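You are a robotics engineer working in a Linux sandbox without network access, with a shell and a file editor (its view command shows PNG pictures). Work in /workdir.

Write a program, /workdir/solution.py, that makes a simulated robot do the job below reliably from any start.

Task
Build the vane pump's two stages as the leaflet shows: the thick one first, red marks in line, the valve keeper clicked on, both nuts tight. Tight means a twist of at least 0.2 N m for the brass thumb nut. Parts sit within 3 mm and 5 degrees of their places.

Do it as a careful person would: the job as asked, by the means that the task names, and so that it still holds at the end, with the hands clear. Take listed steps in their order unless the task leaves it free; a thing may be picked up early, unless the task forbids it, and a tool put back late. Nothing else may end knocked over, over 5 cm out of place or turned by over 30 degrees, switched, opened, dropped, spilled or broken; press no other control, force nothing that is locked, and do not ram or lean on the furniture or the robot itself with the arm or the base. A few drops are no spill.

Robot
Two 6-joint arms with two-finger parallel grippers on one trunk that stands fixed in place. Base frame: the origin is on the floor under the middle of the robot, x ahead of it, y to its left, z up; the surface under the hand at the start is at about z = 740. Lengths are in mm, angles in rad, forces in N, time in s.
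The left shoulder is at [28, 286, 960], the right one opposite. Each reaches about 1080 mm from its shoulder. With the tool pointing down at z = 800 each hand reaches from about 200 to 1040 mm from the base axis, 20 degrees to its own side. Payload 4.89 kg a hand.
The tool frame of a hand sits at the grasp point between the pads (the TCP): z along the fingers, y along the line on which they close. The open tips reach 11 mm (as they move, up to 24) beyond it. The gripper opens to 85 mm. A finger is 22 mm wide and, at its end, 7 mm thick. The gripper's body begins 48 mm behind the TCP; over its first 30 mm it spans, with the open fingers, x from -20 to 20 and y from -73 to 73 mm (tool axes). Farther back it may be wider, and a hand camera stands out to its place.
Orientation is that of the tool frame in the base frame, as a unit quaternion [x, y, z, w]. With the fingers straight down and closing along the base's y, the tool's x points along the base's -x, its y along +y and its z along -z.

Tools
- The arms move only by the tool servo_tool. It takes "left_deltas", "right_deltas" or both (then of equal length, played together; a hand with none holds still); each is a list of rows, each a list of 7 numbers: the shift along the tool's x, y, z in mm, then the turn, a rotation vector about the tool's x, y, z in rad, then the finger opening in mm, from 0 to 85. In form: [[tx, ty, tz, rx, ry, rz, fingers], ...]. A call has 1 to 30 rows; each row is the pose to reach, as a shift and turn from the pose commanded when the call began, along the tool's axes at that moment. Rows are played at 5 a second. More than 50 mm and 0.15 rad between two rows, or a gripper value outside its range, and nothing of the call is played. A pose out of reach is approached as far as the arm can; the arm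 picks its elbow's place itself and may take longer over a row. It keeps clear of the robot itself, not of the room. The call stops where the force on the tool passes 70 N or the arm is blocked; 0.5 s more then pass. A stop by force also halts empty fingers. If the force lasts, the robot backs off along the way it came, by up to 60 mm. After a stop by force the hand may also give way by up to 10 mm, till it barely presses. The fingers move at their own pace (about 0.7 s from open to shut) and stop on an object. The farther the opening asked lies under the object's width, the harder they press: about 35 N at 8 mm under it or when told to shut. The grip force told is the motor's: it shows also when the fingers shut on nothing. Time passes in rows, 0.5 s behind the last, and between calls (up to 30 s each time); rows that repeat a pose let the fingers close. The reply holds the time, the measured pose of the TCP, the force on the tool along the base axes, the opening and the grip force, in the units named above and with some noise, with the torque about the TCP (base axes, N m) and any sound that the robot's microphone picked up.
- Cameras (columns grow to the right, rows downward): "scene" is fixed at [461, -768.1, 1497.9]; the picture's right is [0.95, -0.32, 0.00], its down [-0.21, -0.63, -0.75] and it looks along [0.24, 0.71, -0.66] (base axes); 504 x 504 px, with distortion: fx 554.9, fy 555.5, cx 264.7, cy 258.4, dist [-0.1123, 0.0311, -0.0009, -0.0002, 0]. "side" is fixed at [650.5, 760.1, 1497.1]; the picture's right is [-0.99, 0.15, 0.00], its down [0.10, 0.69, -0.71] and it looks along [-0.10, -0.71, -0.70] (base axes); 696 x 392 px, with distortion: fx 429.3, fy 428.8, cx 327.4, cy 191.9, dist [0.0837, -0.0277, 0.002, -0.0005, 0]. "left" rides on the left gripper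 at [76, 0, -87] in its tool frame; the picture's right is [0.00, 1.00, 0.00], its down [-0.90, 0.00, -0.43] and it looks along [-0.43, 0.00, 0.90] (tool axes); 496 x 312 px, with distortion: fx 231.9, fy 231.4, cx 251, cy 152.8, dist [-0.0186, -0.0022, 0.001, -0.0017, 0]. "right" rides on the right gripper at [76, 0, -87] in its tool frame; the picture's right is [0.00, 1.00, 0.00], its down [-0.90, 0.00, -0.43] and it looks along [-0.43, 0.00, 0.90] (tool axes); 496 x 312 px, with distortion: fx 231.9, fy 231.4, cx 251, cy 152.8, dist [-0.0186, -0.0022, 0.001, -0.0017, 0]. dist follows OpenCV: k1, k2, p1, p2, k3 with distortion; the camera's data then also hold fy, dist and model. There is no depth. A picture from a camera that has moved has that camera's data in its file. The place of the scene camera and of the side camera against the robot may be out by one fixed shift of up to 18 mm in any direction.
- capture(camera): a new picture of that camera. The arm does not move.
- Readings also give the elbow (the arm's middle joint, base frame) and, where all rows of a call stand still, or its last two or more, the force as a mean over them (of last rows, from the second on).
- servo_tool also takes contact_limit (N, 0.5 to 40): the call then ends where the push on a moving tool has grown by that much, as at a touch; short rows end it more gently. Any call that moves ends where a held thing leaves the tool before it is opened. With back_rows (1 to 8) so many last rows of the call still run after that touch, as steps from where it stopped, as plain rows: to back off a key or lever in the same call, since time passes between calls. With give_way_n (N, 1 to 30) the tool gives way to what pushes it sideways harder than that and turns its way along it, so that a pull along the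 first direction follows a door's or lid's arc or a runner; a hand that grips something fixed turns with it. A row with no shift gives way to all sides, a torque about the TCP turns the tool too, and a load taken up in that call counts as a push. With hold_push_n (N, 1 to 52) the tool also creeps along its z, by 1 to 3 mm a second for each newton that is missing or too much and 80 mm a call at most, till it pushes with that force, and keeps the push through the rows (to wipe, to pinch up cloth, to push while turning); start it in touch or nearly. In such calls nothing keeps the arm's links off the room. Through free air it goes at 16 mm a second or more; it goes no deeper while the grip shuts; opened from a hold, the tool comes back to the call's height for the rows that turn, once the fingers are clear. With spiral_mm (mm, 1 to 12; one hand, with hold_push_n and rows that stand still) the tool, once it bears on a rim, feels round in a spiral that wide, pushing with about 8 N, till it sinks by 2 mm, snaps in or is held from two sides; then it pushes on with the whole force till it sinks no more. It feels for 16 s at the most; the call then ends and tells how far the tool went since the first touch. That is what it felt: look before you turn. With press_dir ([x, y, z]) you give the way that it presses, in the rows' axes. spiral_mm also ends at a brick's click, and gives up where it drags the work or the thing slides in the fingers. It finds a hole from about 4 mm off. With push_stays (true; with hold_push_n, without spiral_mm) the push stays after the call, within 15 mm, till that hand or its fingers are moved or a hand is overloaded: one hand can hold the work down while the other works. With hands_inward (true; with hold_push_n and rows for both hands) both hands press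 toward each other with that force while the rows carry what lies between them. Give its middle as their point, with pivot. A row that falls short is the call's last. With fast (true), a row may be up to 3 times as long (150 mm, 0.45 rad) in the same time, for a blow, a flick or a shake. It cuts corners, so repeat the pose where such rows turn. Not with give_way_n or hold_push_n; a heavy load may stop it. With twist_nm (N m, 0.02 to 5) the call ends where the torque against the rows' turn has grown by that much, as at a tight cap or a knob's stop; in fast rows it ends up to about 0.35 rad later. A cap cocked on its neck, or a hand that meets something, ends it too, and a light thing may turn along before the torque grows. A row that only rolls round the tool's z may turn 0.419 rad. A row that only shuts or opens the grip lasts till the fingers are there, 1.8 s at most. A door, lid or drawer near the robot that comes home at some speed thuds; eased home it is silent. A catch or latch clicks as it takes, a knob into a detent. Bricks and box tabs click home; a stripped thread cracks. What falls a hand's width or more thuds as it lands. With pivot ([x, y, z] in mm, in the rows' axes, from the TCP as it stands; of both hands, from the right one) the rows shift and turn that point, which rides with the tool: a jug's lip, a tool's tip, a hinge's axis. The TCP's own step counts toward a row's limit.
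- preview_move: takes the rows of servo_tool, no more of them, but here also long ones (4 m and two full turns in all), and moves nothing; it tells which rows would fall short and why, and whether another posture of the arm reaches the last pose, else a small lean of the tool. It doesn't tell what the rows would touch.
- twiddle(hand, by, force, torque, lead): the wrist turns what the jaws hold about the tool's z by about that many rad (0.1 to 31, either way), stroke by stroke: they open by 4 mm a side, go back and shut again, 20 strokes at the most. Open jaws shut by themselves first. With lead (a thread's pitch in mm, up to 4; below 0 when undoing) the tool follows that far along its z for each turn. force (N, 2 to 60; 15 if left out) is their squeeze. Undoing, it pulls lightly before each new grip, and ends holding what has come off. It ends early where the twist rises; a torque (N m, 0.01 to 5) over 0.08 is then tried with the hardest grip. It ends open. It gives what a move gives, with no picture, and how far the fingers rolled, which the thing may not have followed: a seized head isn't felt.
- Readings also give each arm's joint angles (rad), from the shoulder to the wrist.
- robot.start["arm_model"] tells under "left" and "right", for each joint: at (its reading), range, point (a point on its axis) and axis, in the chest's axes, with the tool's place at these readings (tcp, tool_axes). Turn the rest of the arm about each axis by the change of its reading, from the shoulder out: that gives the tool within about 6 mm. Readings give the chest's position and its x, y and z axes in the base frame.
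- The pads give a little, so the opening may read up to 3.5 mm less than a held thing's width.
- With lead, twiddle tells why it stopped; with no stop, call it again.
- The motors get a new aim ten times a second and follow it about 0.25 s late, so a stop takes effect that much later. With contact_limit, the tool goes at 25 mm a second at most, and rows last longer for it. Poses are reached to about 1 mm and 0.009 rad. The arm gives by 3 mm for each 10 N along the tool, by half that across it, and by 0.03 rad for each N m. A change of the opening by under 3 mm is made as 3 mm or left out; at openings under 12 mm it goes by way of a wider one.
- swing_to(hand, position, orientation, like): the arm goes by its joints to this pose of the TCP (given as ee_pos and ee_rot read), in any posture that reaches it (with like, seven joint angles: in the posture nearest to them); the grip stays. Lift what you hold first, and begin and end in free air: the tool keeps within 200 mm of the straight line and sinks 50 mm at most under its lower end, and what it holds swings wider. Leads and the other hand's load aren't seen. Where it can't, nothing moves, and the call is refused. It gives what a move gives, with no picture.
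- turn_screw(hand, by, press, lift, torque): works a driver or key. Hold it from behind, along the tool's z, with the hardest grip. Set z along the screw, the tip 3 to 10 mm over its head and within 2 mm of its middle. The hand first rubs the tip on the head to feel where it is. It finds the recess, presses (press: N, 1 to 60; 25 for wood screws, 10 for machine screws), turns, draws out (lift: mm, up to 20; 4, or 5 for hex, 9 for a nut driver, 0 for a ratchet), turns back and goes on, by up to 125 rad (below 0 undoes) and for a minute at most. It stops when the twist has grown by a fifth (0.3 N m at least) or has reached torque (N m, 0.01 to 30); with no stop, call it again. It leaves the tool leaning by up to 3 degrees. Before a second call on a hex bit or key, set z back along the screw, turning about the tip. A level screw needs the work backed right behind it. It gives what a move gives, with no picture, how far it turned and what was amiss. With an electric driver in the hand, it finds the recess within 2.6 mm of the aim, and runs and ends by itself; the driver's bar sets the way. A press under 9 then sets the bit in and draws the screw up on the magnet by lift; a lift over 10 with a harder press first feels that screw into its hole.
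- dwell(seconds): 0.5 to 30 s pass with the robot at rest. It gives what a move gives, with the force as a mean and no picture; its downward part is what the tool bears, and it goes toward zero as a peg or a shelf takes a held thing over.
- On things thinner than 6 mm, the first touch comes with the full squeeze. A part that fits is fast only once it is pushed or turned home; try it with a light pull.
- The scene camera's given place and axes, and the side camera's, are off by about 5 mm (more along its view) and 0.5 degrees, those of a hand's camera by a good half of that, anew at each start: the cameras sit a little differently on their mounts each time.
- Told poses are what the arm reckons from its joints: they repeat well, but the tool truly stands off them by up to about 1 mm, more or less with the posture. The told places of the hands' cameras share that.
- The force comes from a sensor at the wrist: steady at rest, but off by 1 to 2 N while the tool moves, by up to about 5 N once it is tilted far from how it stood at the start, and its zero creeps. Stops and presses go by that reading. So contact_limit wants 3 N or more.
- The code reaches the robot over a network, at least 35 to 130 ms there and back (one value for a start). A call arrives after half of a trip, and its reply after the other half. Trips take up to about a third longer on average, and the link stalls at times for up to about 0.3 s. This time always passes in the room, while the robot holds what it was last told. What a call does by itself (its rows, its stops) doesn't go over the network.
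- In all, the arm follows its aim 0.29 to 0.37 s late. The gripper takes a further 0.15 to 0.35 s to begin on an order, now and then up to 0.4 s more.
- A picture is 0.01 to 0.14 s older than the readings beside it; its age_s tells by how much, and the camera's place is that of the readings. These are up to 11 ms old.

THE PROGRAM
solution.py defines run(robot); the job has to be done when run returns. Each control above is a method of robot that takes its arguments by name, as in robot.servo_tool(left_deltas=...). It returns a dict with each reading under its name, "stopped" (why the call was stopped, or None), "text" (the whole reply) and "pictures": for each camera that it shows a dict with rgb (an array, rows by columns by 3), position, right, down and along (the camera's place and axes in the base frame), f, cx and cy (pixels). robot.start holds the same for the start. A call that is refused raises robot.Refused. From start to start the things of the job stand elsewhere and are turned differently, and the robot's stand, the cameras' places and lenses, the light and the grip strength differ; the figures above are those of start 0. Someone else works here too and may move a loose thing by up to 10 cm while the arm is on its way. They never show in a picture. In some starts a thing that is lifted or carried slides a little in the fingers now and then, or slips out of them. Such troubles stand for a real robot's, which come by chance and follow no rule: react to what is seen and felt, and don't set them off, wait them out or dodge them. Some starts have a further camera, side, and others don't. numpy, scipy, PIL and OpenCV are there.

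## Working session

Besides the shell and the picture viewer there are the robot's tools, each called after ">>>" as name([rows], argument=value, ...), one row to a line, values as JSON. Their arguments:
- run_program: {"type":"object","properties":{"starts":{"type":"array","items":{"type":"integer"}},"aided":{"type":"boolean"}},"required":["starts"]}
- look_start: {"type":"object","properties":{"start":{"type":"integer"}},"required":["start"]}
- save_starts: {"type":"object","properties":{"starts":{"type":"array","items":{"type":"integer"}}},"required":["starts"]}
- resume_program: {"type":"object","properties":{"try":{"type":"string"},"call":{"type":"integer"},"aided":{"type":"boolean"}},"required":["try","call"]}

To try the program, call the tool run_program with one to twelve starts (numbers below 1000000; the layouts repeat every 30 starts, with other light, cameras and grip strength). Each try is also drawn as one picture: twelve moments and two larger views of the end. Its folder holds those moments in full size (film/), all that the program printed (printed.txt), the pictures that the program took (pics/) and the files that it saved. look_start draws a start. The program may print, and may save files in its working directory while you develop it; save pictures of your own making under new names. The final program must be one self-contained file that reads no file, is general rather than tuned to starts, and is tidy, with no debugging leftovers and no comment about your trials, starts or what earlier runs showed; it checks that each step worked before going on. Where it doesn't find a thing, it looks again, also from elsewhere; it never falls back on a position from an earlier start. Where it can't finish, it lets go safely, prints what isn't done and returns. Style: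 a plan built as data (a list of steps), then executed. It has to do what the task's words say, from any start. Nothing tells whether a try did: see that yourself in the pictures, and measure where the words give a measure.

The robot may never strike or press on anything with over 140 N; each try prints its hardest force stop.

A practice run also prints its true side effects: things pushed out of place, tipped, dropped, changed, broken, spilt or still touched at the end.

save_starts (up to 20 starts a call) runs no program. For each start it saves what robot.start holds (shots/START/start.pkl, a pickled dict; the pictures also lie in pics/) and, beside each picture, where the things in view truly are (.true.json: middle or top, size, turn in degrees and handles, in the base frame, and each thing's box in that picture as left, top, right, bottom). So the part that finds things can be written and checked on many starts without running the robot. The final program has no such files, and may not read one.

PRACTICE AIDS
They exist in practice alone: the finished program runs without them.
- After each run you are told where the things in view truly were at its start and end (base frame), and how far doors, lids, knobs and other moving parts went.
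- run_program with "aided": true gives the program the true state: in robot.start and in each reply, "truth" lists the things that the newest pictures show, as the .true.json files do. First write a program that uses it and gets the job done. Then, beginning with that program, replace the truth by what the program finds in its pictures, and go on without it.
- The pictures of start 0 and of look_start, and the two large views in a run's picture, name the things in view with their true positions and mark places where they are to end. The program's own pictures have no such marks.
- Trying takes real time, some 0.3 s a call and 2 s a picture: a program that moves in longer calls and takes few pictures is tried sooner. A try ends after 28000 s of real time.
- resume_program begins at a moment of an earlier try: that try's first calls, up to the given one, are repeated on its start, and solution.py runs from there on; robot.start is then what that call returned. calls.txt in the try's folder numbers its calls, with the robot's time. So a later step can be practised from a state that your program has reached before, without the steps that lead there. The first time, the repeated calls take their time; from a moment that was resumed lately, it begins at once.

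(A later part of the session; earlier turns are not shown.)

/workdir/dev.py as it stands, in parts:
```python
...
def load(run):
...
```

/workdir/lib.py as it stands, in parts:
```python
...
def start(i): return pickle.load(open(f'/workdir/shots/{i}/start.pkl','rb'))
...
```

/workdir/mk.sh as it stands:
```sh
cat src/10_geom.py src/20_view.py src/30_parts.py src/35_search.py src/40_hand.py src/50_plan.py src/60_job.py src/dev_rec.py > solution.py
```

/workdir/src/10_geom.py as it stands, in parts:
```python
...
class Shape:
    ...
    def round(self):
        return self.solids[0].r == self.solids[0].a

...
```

>>> run_program(starts=[69,70,71,72,73,74,75,76,77,78,79,80])

```text
start 69: the program ran to its end; ended at 1588 s after 607 calls; force stops 0; side effects: none; picture: runs/053_start69/film.png
truly, at the start (base frame, mm): thick stator middle [628.0, 280.0, 753.0], turned -172.0 degrees; thick rotor middle [537.0, 254.0, 753.0], turned -158.0 degrees; long vane middle [552.0, -123.0, 761.0], turned -89.0 degrees; long vane middle [552.0, -163.0, 761.0], turned -89.0 degrees; thin stator middle [548.0, 95.0, 749.0], turned 89.0 degrees; thin rotor middle [475.0, 159.0, 749.0], turned 32.0 degrees; short vane middle [524.0, -16.0, 749.0], turned 22.0 degrees; short vane middle [533.0, -54.0, 749.0], turned 34.0 degrees; black middle plate middle [757.0, 265.0, 745.0], turned 57.0 degrees; silver end plate middle [495.0, 344.0, 755.0], turned 75.0 degrees; exhaust valve middle [692.0, -378.0, 745.0], turned -119.0 degrees; inlet strainer middle [479.0, -176.0, 755.0], turned -153.0 degrees; blue oil baffle middle [743.0, -185.0, 756.0], turned -101.0 degrees; spacer sleeve middle [473.0, 84.0, 753.0], turned 11.0 degrees; spacer sleeve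 middle [645.0, -416.0, 753.0], turned -1.0 degrees; valve keeper middle [791.0, -52.0, 746.0], turned 108.0 degrees
truly, at the end (base frame, mm): thick stator middle [671.0, 20.0, 781.0], turned -90.0 degrees; thick rotor middle [674.0, 20.0, 781.0], turned 90.0 degrees; long vane middle [673.0, 5.0, 781.0], turned 90.0 degrees; long vane middle [674.0, 35.0, 781.0], turned 91.0 degrees; thin stator middle [670.0, 21.0, 813.0], turned -90.0 degrees; thin rotor middle [674.0, 20.0, 813.0], turned -91.0 degrees; short vane middle [674.0, 35.0, 813.0], turned 89.0 degrees; short vane middle [674.0, 6.0, 813.0], turned 90.0 degrees; black middle plate middle [670.0, 21.0, 799.0], turned -90.0 degrees; silver end plate middle [669.0, 20.0, 837.0], turned -90.0 degrees; exhaust valve middle [653.0, 21.0, 839.0], turned -28.0 degrees; inlet strainer middle [670.0, -63.0, 765.0], turned -63.0 degrees; blue oil baffle middle [670.0, 19.0, 862.0], turned 90.0 degrees; spacer sleeve middle [669.0, -16.0, 847.0], turned -21.0 degrees; spacer sleeve middle [670.0, 56.0, 847.0], turned 70.0 degrees; valve keeper middle [653.0, 20.0, 851.0], turned 77.0 degrees
The pump is built.

start 70: the program ran to its end; ended at 1518 s after 572 calls; force stops 0; side effects: none; picture: runs/053_start70/film.png
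truly, at the start (base frame, mm): thick stator middle [960.0, 387.0, 753.0], turned -135.0 degrees; thick rotor middle [845.0, 384.0, 753.0], turned 165.0 degrees; long vane middle [616.0, -114.0, 761.0], turned -87.0 degrees; long vane middle [618.0, -154.0, 761.0], turned -87.0 degrees; thin stator middle [812.0, 254.0, 749.0], turned -110.0 degrees; thin rotor middle [561.0, 347.0, 749.0], turned -141.0 degrees; short vane middle [584.0, 32.0, 749.0], turned 109.0 degrees; short vane middle [668.0, -342.0, 749.0], turned -161.0 degrees; black middle plate middle [884.0, 66.0, 745.0], turned -89.0 degrees; silver end plate middle [572.0, 200.0, 755.0], turned -99.0 degrees; exhaust valve middle [723.0, -202.0, 745.0], turned -89.0 degrees; inlet strainer middle [882.0, -105.0, 755.0], turned 137.0 degrees; blue oil baffle middle [799.0, -200.0, 756.0], turned -108.0 degrees; spacer sleeve middle [694.0, -300.0, 753.0], turned 75.0 degrees; spacer sleeve middle [869.0, -22.0, 753.0], turned -117.0 degrees; valve keeper middle [629.0, -316.0, 746.0], turned 155.0 degrees
truly, at the end (base frame, mm): thick stator middle [770.0, 69.0, 781.0], turned -90.0 degrees; thick rotor middle [773.0, 70.0, 781.0], turned 91.0 degrees; long vane middle [773.0, 54.0, 781.0], turned 92.0 degrees; long vane middle [773.0, 84.0, 781.0], turned 92.0 degrees; thin stator middle [770.0, 69.0, 813.0], turned -90.0 degrees; thin rotor middle [773.0, 70.0, 813.0], turned 90.0 degrees; short vane middle [773.0, 85.0, 813.0], turned -88.0 degrees; short vane middle [773.0, 55.0, 813.0], turned -89.0 degrees; black middle plate middle [771.0, 70.0, 799.0], turned -90.0 degrees; silver end plate middle [769.0, 70.0, 837.0], turned -90.0 degrees; exhaust valve middle [754.0, 71.0, 839.0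], turned -3.0 degrees; inlet strainer middle [770.0, -12.0, 765.0], turned -161.0 degrees; blue oil baffle middle [771.0, 70.0, 862.0], turned -90.0 degrees; spacer sleeve middle [770.0, 34.0, 847.0], turned 106.0 degrees; spacer sleeve middle [770.0, 106.0, 847.0], turned -112.0 degrees; valve keeper middle [753.0, 70.0, 851.0], turned -146.0 degrees
The pump is built.

start 71: the simulator could not run this start; take another

start 72: the simulator could not run this start; take another

start 73: the simulator could not run this start; take another

start 74: the simulator could not run this start; take another

start 75: the program ran to its end; ended at 2465 s after 891 calls; force stops 0; side effects: none; picture: runs/053_start75/film.png
truly, at the start (base frame, mm): thick stator middle [674.0, 220.0, 753.0], turned 115.0 degrees; thick rotor middle [602.0, 463.0, 753.0], turned -125.0 degrees; long vane middle [427.0, 23.0, 761.0], turned -94.0 degrees; long vane middle [424.0, -16.0, 761.0], turned -94.0 degrees; thin stator middle [464.0, 321.0, 749.0], turned 133.0 degrees; thin rotor middle [522.0, 515.0, 749.0], turned 135.0 degrees; short vane middle [579.0, -46.0, 749.0], turned -178.0 degrees; short vane middle [362.0, -140.0, 749.0], turned -154.0 degrees; black middle plate middle [419.0, 128.0, 745.0], turned 24.0 degrees; silver end plate middle [403.0, 453.0, 755.0], turned -143.0 degrees; exhaust valve middle [662.0, 49.0, 745.0], turned 52.0 degrees; inlet strainer middle [348.0, -103.0, 755.0], turned -22.0 degrees; blue oil baffle middle [677.0, -148.0, 756.0], turned -107.0 degrees; spacer sleeve middle [424.0, 211.0, 753.0], turned -134.0 degrees; spacer sleeve middle [557.0, -259.0, 753.0], turned 118.0 degrees; valve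 keeper middle [501.0, -62.0, 746.0], turned 138.0 degrees
truly, at the end (base frame, mm): thick stator middle [570.0, 120.0, 781.0], turned -90.0 degrees; thick rotor middle [574.0, 120.0, 781.0], turned 90.0 degrees; long vane middle [574.0, 105.0, 781.0], turned 91.0 degrees; long vane middle [573.0, 135.0, 781.0], turned 90.0 degrees; thin stator middle [570.0, 120.0, 813.0], turned -90.0 degrees; thin rotor middle [573.0, 120.0, 813.0], turned -90.0 degrees; short vane middle [574.0, 134.0, 813.0], turned -91.0 degrees; short vane middle [574.0, 105.0, 813.0], turned -90.0 degrees; black middle plate middle [570.0, 121.0, 799.0], turned -90.0 degrees; silver end plate middle [570.0, 121.0, 837.0], turned -90.0 degrees; exhaust valve middle [554.0, 121.0, 839.0], turned 82.0 degrees; inlet strainer middle [570.0, 37.0, 765.0], turned 94.0 degrees; blue oil baffle middle [570.0, 120.0, 862.0], turned -90.0 degrees; spacer sleeve middle [570.0, 156.0, 847.0], turned 160.0 degrees; spacer sleeve middle [569.0, 84.0, 847.0], turned 178.0 degrees; valve keeper middle [554.0, 121.0, 851.0], turned 164.0 degrees
The pump is built.

start 76: the simulator could not run this start; take another

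start 77: the program ran to its end; ended at 2049 s after 787 calls; force stops 0; side effects: none; picture: runs/053_start77/film.png
truly, at the start (base frame, mm): thick stator middle [900.0, 259.0, 753.0], turned 59.0 degrees; thick rotor middle [852.0, 35.0, 753.0], turned -22.0 degrees; long vane middle [570.0, -267.0, 761.0], turned -66.0 degrees; long vane middle [587.0, -304.0, 761.0], turned -66.0 degrees; thin stator middle [609.0, 22.0, 749.0], turned 13.0 degrees; thin rotor middle [516.0, 225.0, 749.0], turned -7.0 degrees; short vane middle [868.0, -66.0, 749.0], turned 51.0 degrees; short vane middle [550.0, -66.0, 749.0], turned -29.0 degrees; black middle plate middle [739.0, 188.0, 745.0], turned 7.0 degrees; silver end plate middle [620.0, 315.0, 755.0], turned 150.0 degrees; exhaust valve middle [709.0, -242.0, 745.0], turned 138.0 degrees; inlet strainer middle [598.0, -183.0, 755.0], turned -115.0 degrees; blue oil baffle middle [805.0, -278.0, 756.0], turned -106.0 degrees; spacer sleeve middle [713.0, 119.0, 753.0], turned -10.0 degrees; spacer sleeve middle [860.0, -149.0, 753.0], turned -178.0 degrees; valve keeper middle [621.0, -48.0, 746.0], turned -64.0 degrees
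truly, at the end (base frame, mm): thick stator middle [720.0, -30.0, 781.0], turned -90.0 degrees; thick rotor middle [724.0, -30.0, 781.0], turned -90.0 degrees; long vane middle [723.0, -45.0, 781.0], turned -91.0 degrees; thin stator middle [720.0, -30.0, 813.0], turned -90.0 degrees; thin rotor middle [724.0, -30.0, 813.0], turned -90.0 degrees; short vane middle [724.0, -16.0, 813.0], turned 90.0 degrees; short vane middle [723.0, -45.0, 813.0], turned -91.0 degrees; black middle plate middle [720.0, -30.0, 799.0], turned -90.0 degrees; silver end plate middle [719.0, -30.0, 837.0], turned -90.0 degrees; exhaust valve middle [703.0, -30.0, 839.0], turned -134.0 degrees; inlet strainer middle [720.0, -113.0, 765.0], turned -25.0 degrees; blue oil baffle middle [720.0, -31.0, 862.0], turned -90.0 degrees; spacer sleeve middle [719.0, -66.0, 847.0], turned -40.0 degrees; spacer sleeve middle [720.0, 6.0, 847.0], turned -179.0 degrees; valve keeper middle [703.0, -30.0, 851.0], turned -65.0 degrees; brass thumb nut middle [720.0, -66.0, 872.0], turned 14.0 degrees
The pump is built.

start 78: the program ran to its end; ended at 2192 s after 800 calls; force stops 0; side effects: none; picture: runs/053_start78/film.png
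truly, at the start (base frame, mm): thick stator middle [781.0, 116.0, 753.0], turned 99.0 degrees; thick rotor middle [604.0, 280.0, 753.0], turned 113.0 degrees; long vane middle [543.0, -201.0, 761.0], turned -124.0 degrees; long vane middle [521.0, -234.0, 761.0], turned -124.0 degrees; thin stator middle [503.0, -12.0, 749.0], turned -86.0 degrees; thin rotor middle [767.0, 233.0, 749.0], turned 83.0 degrees; short vane middle [648.0, -36.0, 759.0], turned -140.0 degrees; short vane middle [437.0, 20.0, 749.0], turned -85.0 degrees; black middle plate middle [535.0, 149.0, 745.0], turned 59.0 degrees; silver end plate middle [489.0, 264.0, 755.0], turned -160.0 degrees; exhaust valve middle [579.0, -38.0, 745.0], turned -44.0 degrees; inlet strainer middle [610.0, -223.0, 755.0], turned 81.0 degrees; blue oil baffle middle [773.0, -226.0, 756.0], turned -60.0 degrees; spacer sleeve middle [447.0, -14.0, 753.0], turned -7.0 degrees; spacer sleeve middle [769.0, -49.0, 753.0], turned 89.0 degrees; valve keeper middle [726.0, -376.0, 746.0], turned -81.0 degrees
truly, at the end (base frame, mm): thick stator middle [671.0, 20.0, 781.0], turned -90.0 degrees; thick rotor middle [673.0, 20.0, 781.0], turned 90.0 degrees; long vane middle [673.0, 34.0, 781.0], turned -90.0 degrees; long vane middle [673.0, 5.0, 781.0], turned -91.0 degrees; thin stator middle [670.0, 20.0, 813.0], turned -90.0 degrees; thin rotor middle [674.0, 20.0, 813.0], turned -90.0 degrees; short vane middle [674.0, 34.0, 813.0], turned -90.0 degrees; short vane middle [673.0, 6.0, 813.0], turned -90.0 degrees; black middle plate middle [671.0, 20.0, 799.0], turned -90.0 degrees; silver end plate middle [669.0, 20.0, 837.0], turned -90.0 degrees; exhaust valve middle [653.0, 20.0, 839.0], turned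 17.0 degrees; inlet strainer middle [670.0, -62.0, 765.0], turned 168.0 degrees; blue oil baffle middle [670.0, 20.0, 862.0], turned 90.0 degrees; spacer sleeve middle [669.0, -15.0, 847.0], turned 23.0 degrees; spacer sleeve middle [669.0, 56.0, 847.0], turned 60.0 degrees; valve keeper middle [653.0, 20.0, 851.0], turned -52.0 degrees
The pump is built.

start 79: the program ran to its end; ended at 1698 s after 664 calls; force stops 0; side effects: none; picture: runs/053_start79/film.png
truly, at the start (base frame, mm): thick stator middle [723.0, 254.0, 753.0], turned 99.0 degrees; thick rotor middle [629.0, 425.0, 753.0], turned -128.0 degrees; long vane middle [553.0, -176.0, 761.0], turned -89.0 degrees; long vane middle [554.0, -216.0, 761.0], turned -89.0 degrees; thin stator middle [502.0, 426.0, 749.0], turned 74.0 degrees; thin rotor middle [608.0, 237.0, 749.0], turned 41.0 degrees; short vane middle [386.0, -14.0, 746.0], turned -58.0 degrees; short vane middle [464.0, -86.0, 749.0], turned 75.0 degrees; black middle plate middle [446.0, -21.0, 745.0], turned 14.0 degrees; silver end plate middle [456.0, 298.0, 755.0], turned 110.0 degrees; exhaust valve middle [473.0, -330.0, 745.0], turned 171.0 degrees; inlet strainer middle [583.0, -425.0, 755.0], turned -20.0 degrees; blue oil baffle middle [656.0, -140.0, 756.0], turned -107.0 degrees; spacer sleeve middle [663.0, 206.0, 753.0], turned 60.0 degrees; spacer sleeve middle [714.0, -53.0, 753.0], turned -21.0 degrees; valve keeper middle [687.0, -249.0, 746.0], turned -68.0 degrees
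truly, at the end (base frame, mm): thick stator middle [621.0, 70.0, 781.0], turned -90.0 degrees; thick rotor middle [624.0, 70.0, 781.0], turned 90.0 degrees; long vane middle [624.0, 55.0, 781.0], turned 91.0 degrees; long vane middle [624.0, 85.0, 781.0], turned 87.0 degrees; thin stator middle [620.0, 70.0, 813.0], turned -90.0 degrees; thin rotor middle [623.0, 70.0, 813.0], turned -91.0 degrees; short vane middle [623.0, 84.0, 813.0], turned -91.0 degrees; short vane middle [623.0, 55.0, 813.0], turned -90.0 degrees; black middle plate middle [620.0, 70.0, 799.0], turned -90.0 degrees; silver end plate middle [619.0, 70.0, 837.0], turned -90.0 degrees; exhaust valve middle [603.0, 70.0, 839.0], turned -41.0 degrees; inlet strainer middle [620.0, -12.0, 765.0], turned 99.0 degrees; blue oil baffle middle [620.0, 70.0, 862.0], turned -90.0 degrees; spacer sleeve middle [619.0, 34.0, 847.0], turned 65.0 degrees; spacer sleeve middle [620.0, 106.0, 847.0], turned -21.0 degrees; valve keeper middle [603.0, 70.0, 851.0], turned -38.0 degrees
The pump is built.

start 80: the program ran to its end; ended at 1568 s after 603 calls; force stops 0; side effects: none; picture: runs/053_start80/film.png
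truly, at the start (base frame, mm): thick stator middle [715.0, 207.0, 753.0], turned -65.0 degrees; thick rotor middle [604.0, 368.0, 753.0], turned 43.0 degrees; long vane middle [446.0, -116.0, 761.0], turned -80.0 degrees; long vane middle [453.0, -155.0, 761.0], turned -80.0 degrees; thin stator middle [592.0, 218.0, 749.0], turned -84.0 degrees; thin rotor middle [720.0, 365.0, 749.0], turned 48.0 degrees; short vane middle [717.0, -89.0, 749.0], turned -167.0 degrees; short vane middle [535.0, -320.0, 749.0], turned -51.0 degrees; black middle plate middle [486.0, 342.0, 745.0], turned -12.0 degrees; silver end plate middle [475.0, 39.0, 755.0], turned 4.0 degrees; exhaust valve middle [715.0, -229.0, 745.0], turned -159.0 degrees; inlet strainer middle [812.0, -253.0, 755.0], turned -176.0 degrees; blue oil baffle middle [579.0, -240.0, 756.0], turned -84.0 degrees; spacer sleeve middle [426.0, -323.0, 753.0], turned 106.0 degrees; spacer sleeve middle [775.0, 86.0, 753.0], turned 91.0 degrees; valve keeper middle [714.0, -190.0, 746.0], turned 2.0 degrees
truly, at the end (base frame, mm): thick stator middle [621.0, 20.0, 781.0], turned -90.0 degrees; thick rotor middle [624.0, 20.0, 781.0], turned -90.0 degrees; long vane middle [624.0, 34.0, 781.0], turned 88.0 degrees; long vane middle [624.0, 5.0, 781.0], turned 90.0 degrees; thin stator middle [621.0, 20.0, 813.0], turned -90.0 degrees; thin rotor middle [624.0, 20.0, 813.0], turned -89.0 degrees; short vane middle [624.0, 6.0, 813.0], turned -89.0 degrees; short vane middle [624.0, 34.0, 813.0], turned 90.0 degrees; black middle plate middle [620.0, 21.0, 799.0], turned -90.0 degrees; silver end plate middle [619.0, 20.0, 837.0], turned -90.0 degrees; exhaust valve middle [603.0, 20.0, 839.0], turned -62.0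 degrees; inlet strainer middle [619.0, -63.0, 765.0], turned -121.0 degrees; blue oil baffle middle [620.0, 20.0, 862.0], turned 90.0 degrees; spacer sleeve middle [620.0, -16.0, 847.0], turned 157.0 degrees; spacer sleeve middle [619.0, 56.0, 847.0], turned 90.0 degrees; valve keeper middle [603.0, 20.0, 851.0], turned 32.0 degrees
The pump is built.
```

```bash
cd /workdir; ls -d runs/053*; for s in 71 72 73 74 76; do echo "== $s"; ls -la runs/053_start$s 2>/dev/null | head -12; tail -3 runs/053_start$s/log.txt 2>/dev/null | cut -c1-200; done; df -h /workdir /tmp | cat; free -m; du -sh runs
```

```text
runs/053_start69
runs/053_start70
runs/053_start71
runs/053_start72
runs/053_start73
runs/053_start74
runs/053_start75
runs/053_start76
runs/053_start77
runs/053_start78
runs/053_start79
runs/053_start80
== 71
total 37140
drwxr-xr-x   4 agent agent     4096 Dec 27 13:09 .
drwxr-xr-x 157 agent agent     4096 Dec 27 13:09 ..
drwxr-xr-x   2 agent agent    32768 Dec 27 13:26 .link
-rw-r--r--   1 agent agent     6917 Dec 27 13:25 log.txt
drwxr-xr-x   2 agent agent    16384 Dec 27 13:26 pics
-rw-r--r--   1 agent agent        0 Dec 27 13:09 printed.txt
-rw-r--r--   1 agent agent 37855529 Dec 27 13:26 rec.pkl
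-rw-r--r--   1 agent agent    94590 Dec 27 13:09 solution.py
lower False [0.0, 0.0, -2.0] [3.2, -0.8, 1.8] []
placed 2 [-0.7, 0.1, 1.0] 0.52 
===== spacer sleeve call 455
== 72
total 32172
drwxr-xr-x   4 agent agent     4096 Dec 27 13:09 .
drwxr-xr-x 157 agent agent     4096 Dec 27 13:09 ..
drwxr-xr-x   2 agent agent    20480 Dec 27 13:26 .link
-rw-r--r--   1 agent agent     5228 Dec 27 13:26 log.txt
drwxr-xr-x   2 agent agent    12288 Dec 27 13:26 pics
-rw-r--r--   1 agent agent        0 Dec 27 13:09 printed.txt
-rw-r--r--   1 agent agent 32785621 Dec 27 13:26 rec.pkl
-rw-r--r--   1 agent agent    94590 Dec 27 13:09 solution.py
spiral [0.4, 1.8, 0.2] [-0.5, 2.2, 4.6] : it sank and bears again, or is held from
placed 2 [-0.1, 0.1, 0.5] 0.65 
===== exhaust valve call 373
== 73
total 32436
drwxr-xr-x   4 agent agent     4096 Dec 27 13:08 .
drwxr-xr-x 157 agent agent     4096 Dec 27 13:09 ..
drwxr-xr-x   2 agent agent    32768 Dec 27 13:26 .link
-rw-r--r--   1 agent agent     7738 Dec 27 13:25 log.txt
drwxr-xr-x   2 agent agent    12288 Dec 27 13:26 pics
-rw-r--r--   1 agent agent        0 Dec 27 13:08 printed.txt
-rw-r--r--   1 agent agent 33044535 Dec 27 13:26 rec.pkl
-rw-r--r--   1 agent agent    94590 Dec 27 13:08 solution.py
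lower True [1.0, -0.1, 0.3] [0.3, 0.6, 1.0] []
placed 2 [0.4, -0.3, 0.8] 0.65 
===== thumb nut call 489
== 74
total 33552
drwxr-xr-x   4 agent agent     4096 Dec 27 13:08 .
drwxr-xr-x 157 agent agent     4096 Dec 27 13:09 ..
drwxr-xr-x   2 agent agent    28672 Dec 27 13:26 .link
-rw-r--r--   1 agent agent     5894 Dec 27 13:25 log.txt
drwxr-xr-x   2 agent agent    12288 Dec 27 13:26 pics
-rw-r--r--   1 agent agent        0 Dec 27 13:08 printed.txt
-rw-r--r--   1 agent agent 34192441 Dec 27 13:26 rec.pkl
-rw-r--r--   1 agent agent    94590 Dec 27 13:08 solution.py
hold left 2.7 seat width 58 tool [-0.0, 0.0, 21.7] [0.0, 0.0, -1.0]
hover -0.0 [1.1, 0.1, 0.0]
inspect end plate 0.07 90 [553.9, 485.9, 769.0] lead 0.02 
== 76
total 32024
drwxr-xr-x   4 agent agent     4096 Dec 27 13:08 .
drwxr-xr-x 157 agent agent     4096 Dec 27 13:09 ..
drwxr-xr-x   2 agent agent    28672 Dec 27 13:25 .link
-rw-r--r--   1 agent agent     7458 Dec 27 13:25 log.txt
drwxr-xr-x   2 agent agent    12288 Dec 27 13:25 pics
-rw-r--r--   1 agent agent        0 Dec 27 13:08 printed.txt
-rw-r--r--   1 agent agent 32624925 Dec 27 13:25 rec.pkl
-rw-r--r--   1 agent agent    94590 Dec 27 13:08 solution.py
lower False [-0.3, 0.2, 0.2] [0.4, 0.2, 3.5] []
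placed 2 [0.4, -0.8, 0.5] 0.69 
===== thumb nut call 463
Filesystem      Size  Used Avail Use% Mounted on
/dev/vda        252G   17G   65G  21% /
/dev/vda        252G   17G   65G  21% /
               total        used        free      shared  buff/cache   available
Mem:            3984         411        3257          13         586        3573
Swap:              0           0           0
14G	runs
```

```bash
cd /workdir; for d in runs/053_start*; do [ -f $d/log.txt ] && echo $d slips $(grep -c ^SLIPPED $d/log.txt) seeks $(grep -c ^seek $d/log.txt) stops $(grep -c "descent stopped" $d/log.txt) nudges $(grep -c ^nudge $d/log.txt) closer $(grep -c closer $d/log.txt); done; grep -h "^twiddle" runs/053_start*/log.txt | cut -c1-170 | sort | uniq -c | sort -rn | head -20
```

```text
runs/053_start69 slips 0 seeks 1 stops 0 nudges 0 closer 0
runs/053_start70 slips 0 seeks 0 stops 0 nudges 0 closer 0
runs/053_start71 slips 1 seeks 0 stops 0 nudges 0 closer 1
runs/053_start72 slips 0 seeks 1 stops 0 nudges 0 closer 0
runs/053_start73 slips 0 seeks 0 stops 0 nudges 0 closer 0
runs/053_start74 slips 2 seeks 1 stops 0 nudges 1 closer 0
runs/053_start75 slips 3 seeks 4 stops 1 nudges 0 closer 1
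runs/053_start76 slips 0 seeks 0 stops 0 nudges 1 closer 0
runs/053_start77 slips 2 seeks 2 stops 0 nudges 3 closer 1
runs/053_start78 slips 3 seeks 3 stops 0 nudges 0 closer 2
runs/053_start79 slips 1 seeks 1 stops 0 nudges 0 closer 1
runs/053_start80 slips 1 seeks 1 stops 0 nudges 0 closer 0
      1 twiddle 0.4 0.995 None [720.0, -66.1, 895.6] []
      1 twiddle 0.4 0.995 None [670.2, -17.1, 895.9] []
      1 twiddle 0.4 0.768 the twist at the wrist rose to the torque asked for [669.2, -15.2, 893.7] []
      1 twiddle 0.4 0.768 the twist at the wrist rose to the torque asked for [669.1, 56.6, 893.8] []
      1 twiddle 0.4 0.768 the twist at the wrist rose to the torque asked for [570.4, 155.3, 895.4] []
      1 twiddle 0.4 0.332 the twist at the wrist rose to the torque asked for [669.7, 55.0, 892.7] []
      1 twiddle 0.4 0.017 the twist at the wrist rose to the torque asked for [771.3, 105.8, 895.5] []
      1 twiddle 0.4 0.017 the twist at the wrist rose to the torque asked for [769.9, 34.1, 894.0] []
      1 twiddle 0.4 0.0 the twist at the wrist rose to the torque asked for [720.0, 5.8, 893.5] []
      1 twiddle 0.4 0.0 the twist at the wrist rose to the torque asked for [620.4, -16.4, 892.7] []
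      1 twiddle 0.4 0.0 the twist at the wrist rose to the torque asked for [620.3, 55.6, 894.7] []
      1 twiddle 0.4 0.0 the twist at the wrist rose to the torque asked for [620.2, 34.0, 893.6] []
      1 twiddle 0.4 0.0 the twist at the wrist rose to the torque asked for [619.4, 106.0, 894.7] []
      1 twiddle 0.4 0.0 the twist at the wrist rose to the torque asked for [570.4, 83.3, 894.9] []
      1 twiddle 0.3 5.061 the twist at the wrist rose to the torque asked for [570.4, 83.2, 895.0] []
      1 twiddle 0.3 4.904 the twist at the wrist rose to the torque asked for [620.2, 34.0, 893.5] []
      1 twiddle 0.3 4.835 the twist at the wrist rose to the torque asked for [769.9, 34.1, 894.0] []
      1 twiddle 0.3 4.835 the twist at the wrist rose to the torque asked for [719.9, 5.9, 893.5] []
      1 twiddle 0.3 4.835 the twist at the wrist rose to the torque asked for [620.3, -16.3, 892.7] []
      1 twiddle 0.3 4.835 the twist at the wrist rose to the torque asked for [620.2, 55.7, 894.6] []
```

```bash
cd /workdir; cat > t68.py <<'EOF'
import sys,glob,numpy as np
from dev import load
for d in sys.argv[1:]:
    R=[x for x in load(d) if x[0]!='note']
    for i,(n,kw,r) in enumerate(R):
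        if n=='twiddle':
            s=kw['hand']; print(d,i,kw['torque'],kw['by'],'rolled',r['fingers rolled'],'t',r['time'],'dt',round(r['time']-R[i-1][2]['time'],1),'z',r[s+'_ee_pos'][2],'M',r[s+'_moment'],'w',r[s+'_grip_width'],(r['stopped'] or '')[:30])
            last=r
print(last['text'])
EOF
python t68.py 053_start77 053_start69 053_start78 053_start75 | cut -c1-600; grep -h "^twiddle 0.4" runs/0{24,28,48,51,52,53}_start*/log.txt | awk '{print $3, $4}' | sort -n | uniq -c
```

```text
053_start77 717 0.3 31 rolled 17.977 t 1610.4 dt 66.4 z 897.3 M [0.16, 0.1, 0.02] w 38.1 
053_start77 718 0.3 31 rolled 15.708 t 1674.8 dt 64.4 z 895.2 M [0.14, 0.15, -0.01] w 38.1 
053_start77 719 0.3 31 rolled 4.381 t 1711.4 dt 36.6 z 895.0 M [0.21, 0.19, 0.01] w 38.1 the twist at the wrist rose to
053_start77 720 0.4 1 rolled 0.995 t 1728.4 dt 17.0 z 895.3 M [0.12, 0.24, 0.02] w 39.2 
053_start77 754 0.3 31 rolled 17.977 t 1864.7 dt 67.2 z 896.3 M [0.19, 0.12, -0.01] w 38.1 
053_start77 755 0.3 31 rolled 15.708 t 1929.9 dt 65.2 z 894.1 M [0.13, 0.17, 0.02] w 38.1 
053_start77 756 0.3 31 rolled 4.835 t 1968.4 dt 38.5 z 893.2 M [0.2, 0.12, 0.01] w 38.1 the twist at the wrist rose to
053_start77 757 0.4 1 rolled 0.0 t 1982.0 dt 13.6 z 893.2 M [0.19, 0.12, 0.0] w 38.1 the twist at the wrist rose to
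053_start69 506 0.3 31 rolled 17.977 t 1060.3 dt 67.2 z 898.2 M [0.02, -0.05, -0.03] w 38.1 
053_start69 507 0.3 31 rolled 15.708 t 1124.9 dt 64.6 z 896.1 M [0.0, -0.06, -0.03] w 38.1 
053_start69 508 0.3 31 rolled 4.433 t 1161.7 dt 36.8 z 896.0 M [-0.02, 0.01, -0.02] w 37.8 the twist at the wrist rose to
053_start69 509 0.4 1 rolled 0.995 t 1178.4 dt 16.7 z 896.0 M [0.02, -0.03, -0.03] w 38.7 
053_start69 574 0.3 31 rolled 17.802 t 1406.1 dt 67.2 z 896.3 M [0.03, -0.03, -0.04] w 38.7 
053_start69 575 0.3 31 rolled 15.708 t 1469.0 dt 62.9 z 893.3 M [0.06, -0.09, -0.05] w 38.4 
053_start69 576 0.3 31 rolled 4.416 t 1505.3 dt 36.3 z 892.9 M [0.03, 0.01, -0.04] w 38.7 the twist at the wrist rose to
053_start69 577 0.4 1 rolled 0.332 t 1520.0 dt 14.7 z 892.8 M [0.09, 0.02, -0.04] w 38.7 the twist at the wrist rose to
053_start78 657 0.3 31 rolled 17.977 t 1553.7 dt 67.7 z 898.0 M [-0.07, 0.06, -0.01] w 38.4 
053_start78 658 0.3 31 rolled 15.708 t 1617.4 dt 63.7 z 895.8 M [-0.12, -0.01, -0.01] w 38.0 
053_start78 659 0.3 31 rolled 4.416 t 1654.2 dt 36.8 z 895.2 M [-0.05, -0.01, 0.0] w 38.0 the twist at the wrist rose to
053_start78 660 0.4 1 rolled 0.768 t 1671.5 dt 17.3 z 894.8 M [-0.12, -0.01, -0.01] w 39.2 the twist at the wrist rose to
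053_start78 693 0.3 31 rolled 17.802 t 1806.0 dt 66.3 z 899.5 M [-0.05, -0.05, -0.01] w 38.0 
053_start78 694 0.3 31 rolled 15.708 t 1869.8 dt 63.8 z 896.4 M [-0.09, 0.0, -0.02] w 38.0 
053_start78 695 0.3 31 rolled 4.416 t 1906.2 dt 36.4 z 895.2 M [-0.02, -0.03, -0.02] w 37.6 the twist at the wrist rose to
053_start78 696 0.4 1 rolled 0.768 t 1924.2 dt 18.0 z 894.9 M [-0.01, 0.0, -0.01] w 39.2 the twist at the wrist rose to
053_start75 709 0.3 31 rolled 17.802 t 1675.3 dt 66.3 z 897.9 M [0.22, 0.01, -0.02] w 38.4 
053_start75 710 0.3 31 rolled 15.708 t 1740.0 dt 64.7 z 895.6 M [0.17, 0.19, -0.02] w 39.1 
053_start75 711 0.3 31 rolled 5.061 t 1787.0 dt 47.0 z 894.8 M [0.12, 0.04, 0.0] w 37.9 the twist at the wrist rose to
053_start75 712 0.4 1 rolled 0.0 t 1800.2 dt 13.2 z 894.7 M [0.15, 0.14, 0.01] w 37.9 the twist at the wrist rose to
053_start75 796 0.3 31 rolled 18.151 t 2110.3 dt 67.1 z 898.5 M [0.12, 0.13, -0.03] w 38.9 
053_start75 797 0.3 31 rolled 15.708 t 2175.1 dt 64.8 z 895.8 M [0.02, 0.22, -0.01] w 38.9 
053_start75 798 0.3 31 rolled 3.962 t 2211.8 dt 36.7 z 895.3 M [0.07, 0.08, -0.02] w 38.9 the twist at the wrist rose to
053_start75 799 0.4 1 rolled 0.768 t 2228.8 dt 17.0 z 895.2 M [0.06, 0.11, -0.03] w 39.1 the twist at the wrist rose to
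time: 2228.8
left_ee_pos: [349.1, 449.9, 1050.5]
left_ee_rot: [0.001, 1.0, 0.0, 0.0]
left_ft_force: [-0.3, -0.5, 0.3]
left_mean force: [-0.22, -0.47, 0.31]
left_moment: [0.11, 0.03, 0.09]
left_grip_width: 85.2
left_finger_force: 0.0
left_joint angles: [-0.583, -0.581, 0.0, 2.21, 1.628, 1.571, -0.583]
left_elbow: [-131.0, 285.9, 1314.9]
right_ee_pos: [570.4, 155.3, 895.2]
right_ee_rot: [-0.01, 1.0, 0.002, -0.007]
right_ft_force: [0.8, -0.5, 1.0]
right_mean force: [0.8, -0.33, 1.05]
right_moment: [0.06, 0.11, -0.03]
right_grip_width: 39.1
right_finger_force: 0.1
right_joint angles: [0.667, 0.752, 0.0, 1.162, 1.906, 1.56, 0.646]
right_elbow: [284.0, -235.0, 1269.9]
chest position: [0.0, 0.1, 959.8]
chest axes: [[1.0, 0.0, 0.0], [0.0, 1.0, 0.0], [0.0, 0.0, 1.0]]
fingers rolled: 0.768
strokes: 2
stopped: the twist at the wrist rose to the torque asked for
     43 0.0 the
      7 0.017 the
      2 0.087 the
      1 0.105 the
      4 0.122 the
      2 0.14 the
      4 0.192 the
      2 0.209 the
      1 0.332 the
      1 0.611 the
      1 0.646 the
      1 0.716 the
      5 0.768 the
      3 0.785 the
     10 0.995 None
```

```bash
cd /workdir; sed -n 715,723p runs/053_start77/calls.txt | cut -c1-200; cat > solution.py <<'EOF'
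def run(robot):
    side = "right" if robot.start["right_ee_pos"][2] < 950 else "left"

    def nut(label):
        r = robot.capture(camera=side)
        print(label, [(t["centre"], t.get("turn", t.get("yaw"))) if 0 else {k: v for k, v in t.items() if k not in ("box", "size", "handles")} for t in r["truth"] if "nut" in t["name"] and t["centre"][2] > 850])

    def row(turn, opening, n=3, **k):
        return robot.servo_tool(**{side + "_deltas": [[0, 0, 0, 0, 0, turn, opening]] * n}, **k)

    nut("after 0.3")
    r = robot.twiddle(hand=side, by=1, lead=1.0, torque=0.4)
    print(r["fingers rolled"], r["stopped"])
    nut("after 0.4")
    for sign in (1, -1):
        r = row(0, 0, 6)
        m0 = r[side + "_moment"][2]
        out = []
        for k in range(14):
            r = row(sign * 0.025, 0)
            out.append((round(r[side + "_moment"][2] - m0, 2), r[side + "_grip_width"]))
        print(sign, r[side + "_finger_force"], out)
        row(0, 38, 6)
        nut("after roll %d" % sign)
EOF
```

```text
715 1541.8 s servo_tool
716 1544.0 s servo_tool
717 1610.4 s twiddle
718 1674.8 s twiddle
719 1711.4 s twiddle
720 1728.4 s twiddle
721 1730.2 s servo_tool
722 1733.0 s servo_tool
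723 1733.2 s capture
```

>>> resume_program(try="053_start77", call=719, aided=true)

```text
start 77: the program ran to its end; ended at 1775 s after 37 calls; force stops 0; side effects: none; picture: runs/054_start77/film.png
truly, at the start (base frame, mm): thick stator middle [900.0, 259.0, 753.0], turned 59.0 degrees; thick rotor middle [852.0, 35.0, 753.0], turned -22.0 degrees; long vane middle [570.0, -267.0, 761.0], turned -66.0 degrees; long vane middle [587.0, -304.0, 761.0], turned -66.0 degrees; thin stator middle [609.0, 22.0, 749.0], turned 13.0 degrees; thin rotor middle [516.0, 225.0, 749.0], turned -7.0 degrees; short vane middle [868.0, -66.0, 749.0], turned 51.0 degrees; short vane middle [550.0, -66.0, 749.0], turned -29.0 degrees; black middle plate middle [739.0, 188.0, 745.0], turned 7.0 degrees; silver end plate middle [620.0, 315.0, 755.0], turned 150.0 degrees; exhaust valve middle [709.0, -242.0, 745.0], turned 138.0 degrees; inlet strainer middle [598.0, -183.0, 755.0], turned -115.0 degrees; blue oil baffle middle [805.0, -278.0, 756.0], turned -106.0 degrees; spacer sleeve middle [713.0, 119.0, 753.0], turned -10.0 degrees; spacer sleeve middle [860.0, -149.0, 753.0], turned -178.0 degrees; valve keeper middle [621.0, -48.0, 746.0], turned -64.0 degrees
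truly, at the end (base frame, mm): 
after 0.3 []
0.768 the twist at the wrist rose to the torque asked for
after 0.4 []
1 31.6 [(0.25, 25.3), (0.27, 25.3), (0.31, 25.3), (0.25, 25.3), (0.21, 25.3), (0.26, 25.5), (0.24, 25.5), (0.23, 25.5), (0.22, 25.5), (0.21, 25.5), (0.21, 26.0), (0.21, 26.0), (0.19, 26.0), (0.13, 26.0)]
after roll 1 []
-1 31.3 [(-0.15, 26.0), (-0.13, 26.0), (-0.11, 26.0), (-0.11, 26.0), (-0.13, 25.5), (-0.11, 25.5), (-0.07, 25.5), (-0.06, 25.5), (-0.04, 25.3), (0.01, 25.3), (-0.02, 25.3), (-0.07, 24.9), (-0.1, 24.9), (-0.19, 24.9)]
after roll -1 []
```

```bash
cd /workdir; sh mk.sh; for d in runs/0{24,28,48,51,52,53}_start*; do awk -v d=$d '/^=====/{if(n) printf "%s n=%d total=%.1f force=%s\n", d, n, t, f; n=0; t=0} /^grip/{if($5>10) f=$5} /^twiddle 0.3/{n++; t+=$3}' $d/log.txt; done | awk '{print}' > o1.txt; wc -l o1.txt; sed 's/total=//' o1.txt | sort -k3 -n | (head -4; echo ...; tail -12); sed 's/force=//' o1.txt | sort -k4 -n | head -8
```

```text
87 o1.txt
runs/028_start51 n=3 37.7 force=29.4
runs/052_start113 n=3 37.7 force=34.4
runs/028_start44 n=4 37.8 force=24.3
runs/053_start70 n=3 37.8 force=29.8
...
runs/051_start100 n=3 total=37.9 22.1
runs/051_start100 n=3 total=38.1 22.9
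runs/028_start41 n=3 total=38.2 23.0
runs/052_start112 n=3 total=38.1 23.1
runs/053_start79 n=3 total=38.4 23.7
runs/028_start46 n=3 total=38.5 24.1
runs/053_start75 n=3 total=38.6 24.2
runs/028_start44 n=4 total=37.8 24.3
```

```bash
cd /workdir; sed 's/total=//' o1.txt | sort -k3 -n | tail -12; grep -h "^twiddle" runs/028_start44/log.txt runs/051_start100/log.txt | cut -c1-140
```

```text
runs/048_start60 n=3 38.6 force=27.4
runs/048_start64 n=3 38.6 force=31.3
runs/048_start67 n=3 38.6 force=36.7
runs/048_start68 n=3 38.6 force=33.7
runs/052_start108 n=3 38.6 force=26.8
runs/053_start75 n=3 38.6 force=24.2
runs/028_start45 n=3 38.8 force=28.0
runs/028_start46 n=3 38.8 force=25.1
runs/028_start49 n=3 38.9 force=29.8
runs/051_start102 n=3 38.9 force=32.2
runs/052_start113 n=3 38.9 force=36.9
runs/051_start104 n=3 39.0 force=28.4
twiddle 0.3 17.802 None [720.0, 134.6, 897.3] []
twiddle 0.3 15.708 None [719.9, 134.5, 894.2] []
twiddle 0.3 4.66 the twist at the wrist rose to the torque asked for [720.2, 134.5, 894.2] []
twiddle 0.4 0.0 the twist at the wrist rose to the torque asked for [720.4, 134.4, 894.4] []
twiddle 0.3 4.328 None [719.5, 206.4, 898.7] []
twiddle 0.3 16.179 None [719.6, 207.4, 896.9] []
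twiddle 0.3 15.673 None [720.6, 206.5, 894.8] []
twiddle 0.3 1.606 the twist at the wrist rose to the torque asked for [719.5, 206.0, 894.0] []
twiddle 0.4 0.122 the twist at the wrist rose to the torque asked for [719.6, 206.7, 893.8] []
twiddle 0.3 17.977 None [771.2, 33.7, 897.6] []
twiddle 0.3 15.708 None [771.2, 32.9, 895.2] []
twiddle 0.3 4.398 the twist at the wrist rose to the torque asked for [769.9, 32.9, 895.2] []
twiddle 0.4 0.768 the twist at the wrist rose to the torque asked for [770.4, 33.3, 895.2] []
twiddle 0.3 18.675 None [771.6, 105.4, 898.4] []
twiddle 0.3 15.708 None [771.1, 105.1, 895.6] []
twiddle 0.3 3.508 the twist at the wrist rose to the torque asked for [771.1, 104.8, 895.7] []
twiddle 0.4 0.122 the twist at the wrist rose to the torque asked for [771.2, 104.7, 895.7] []
```

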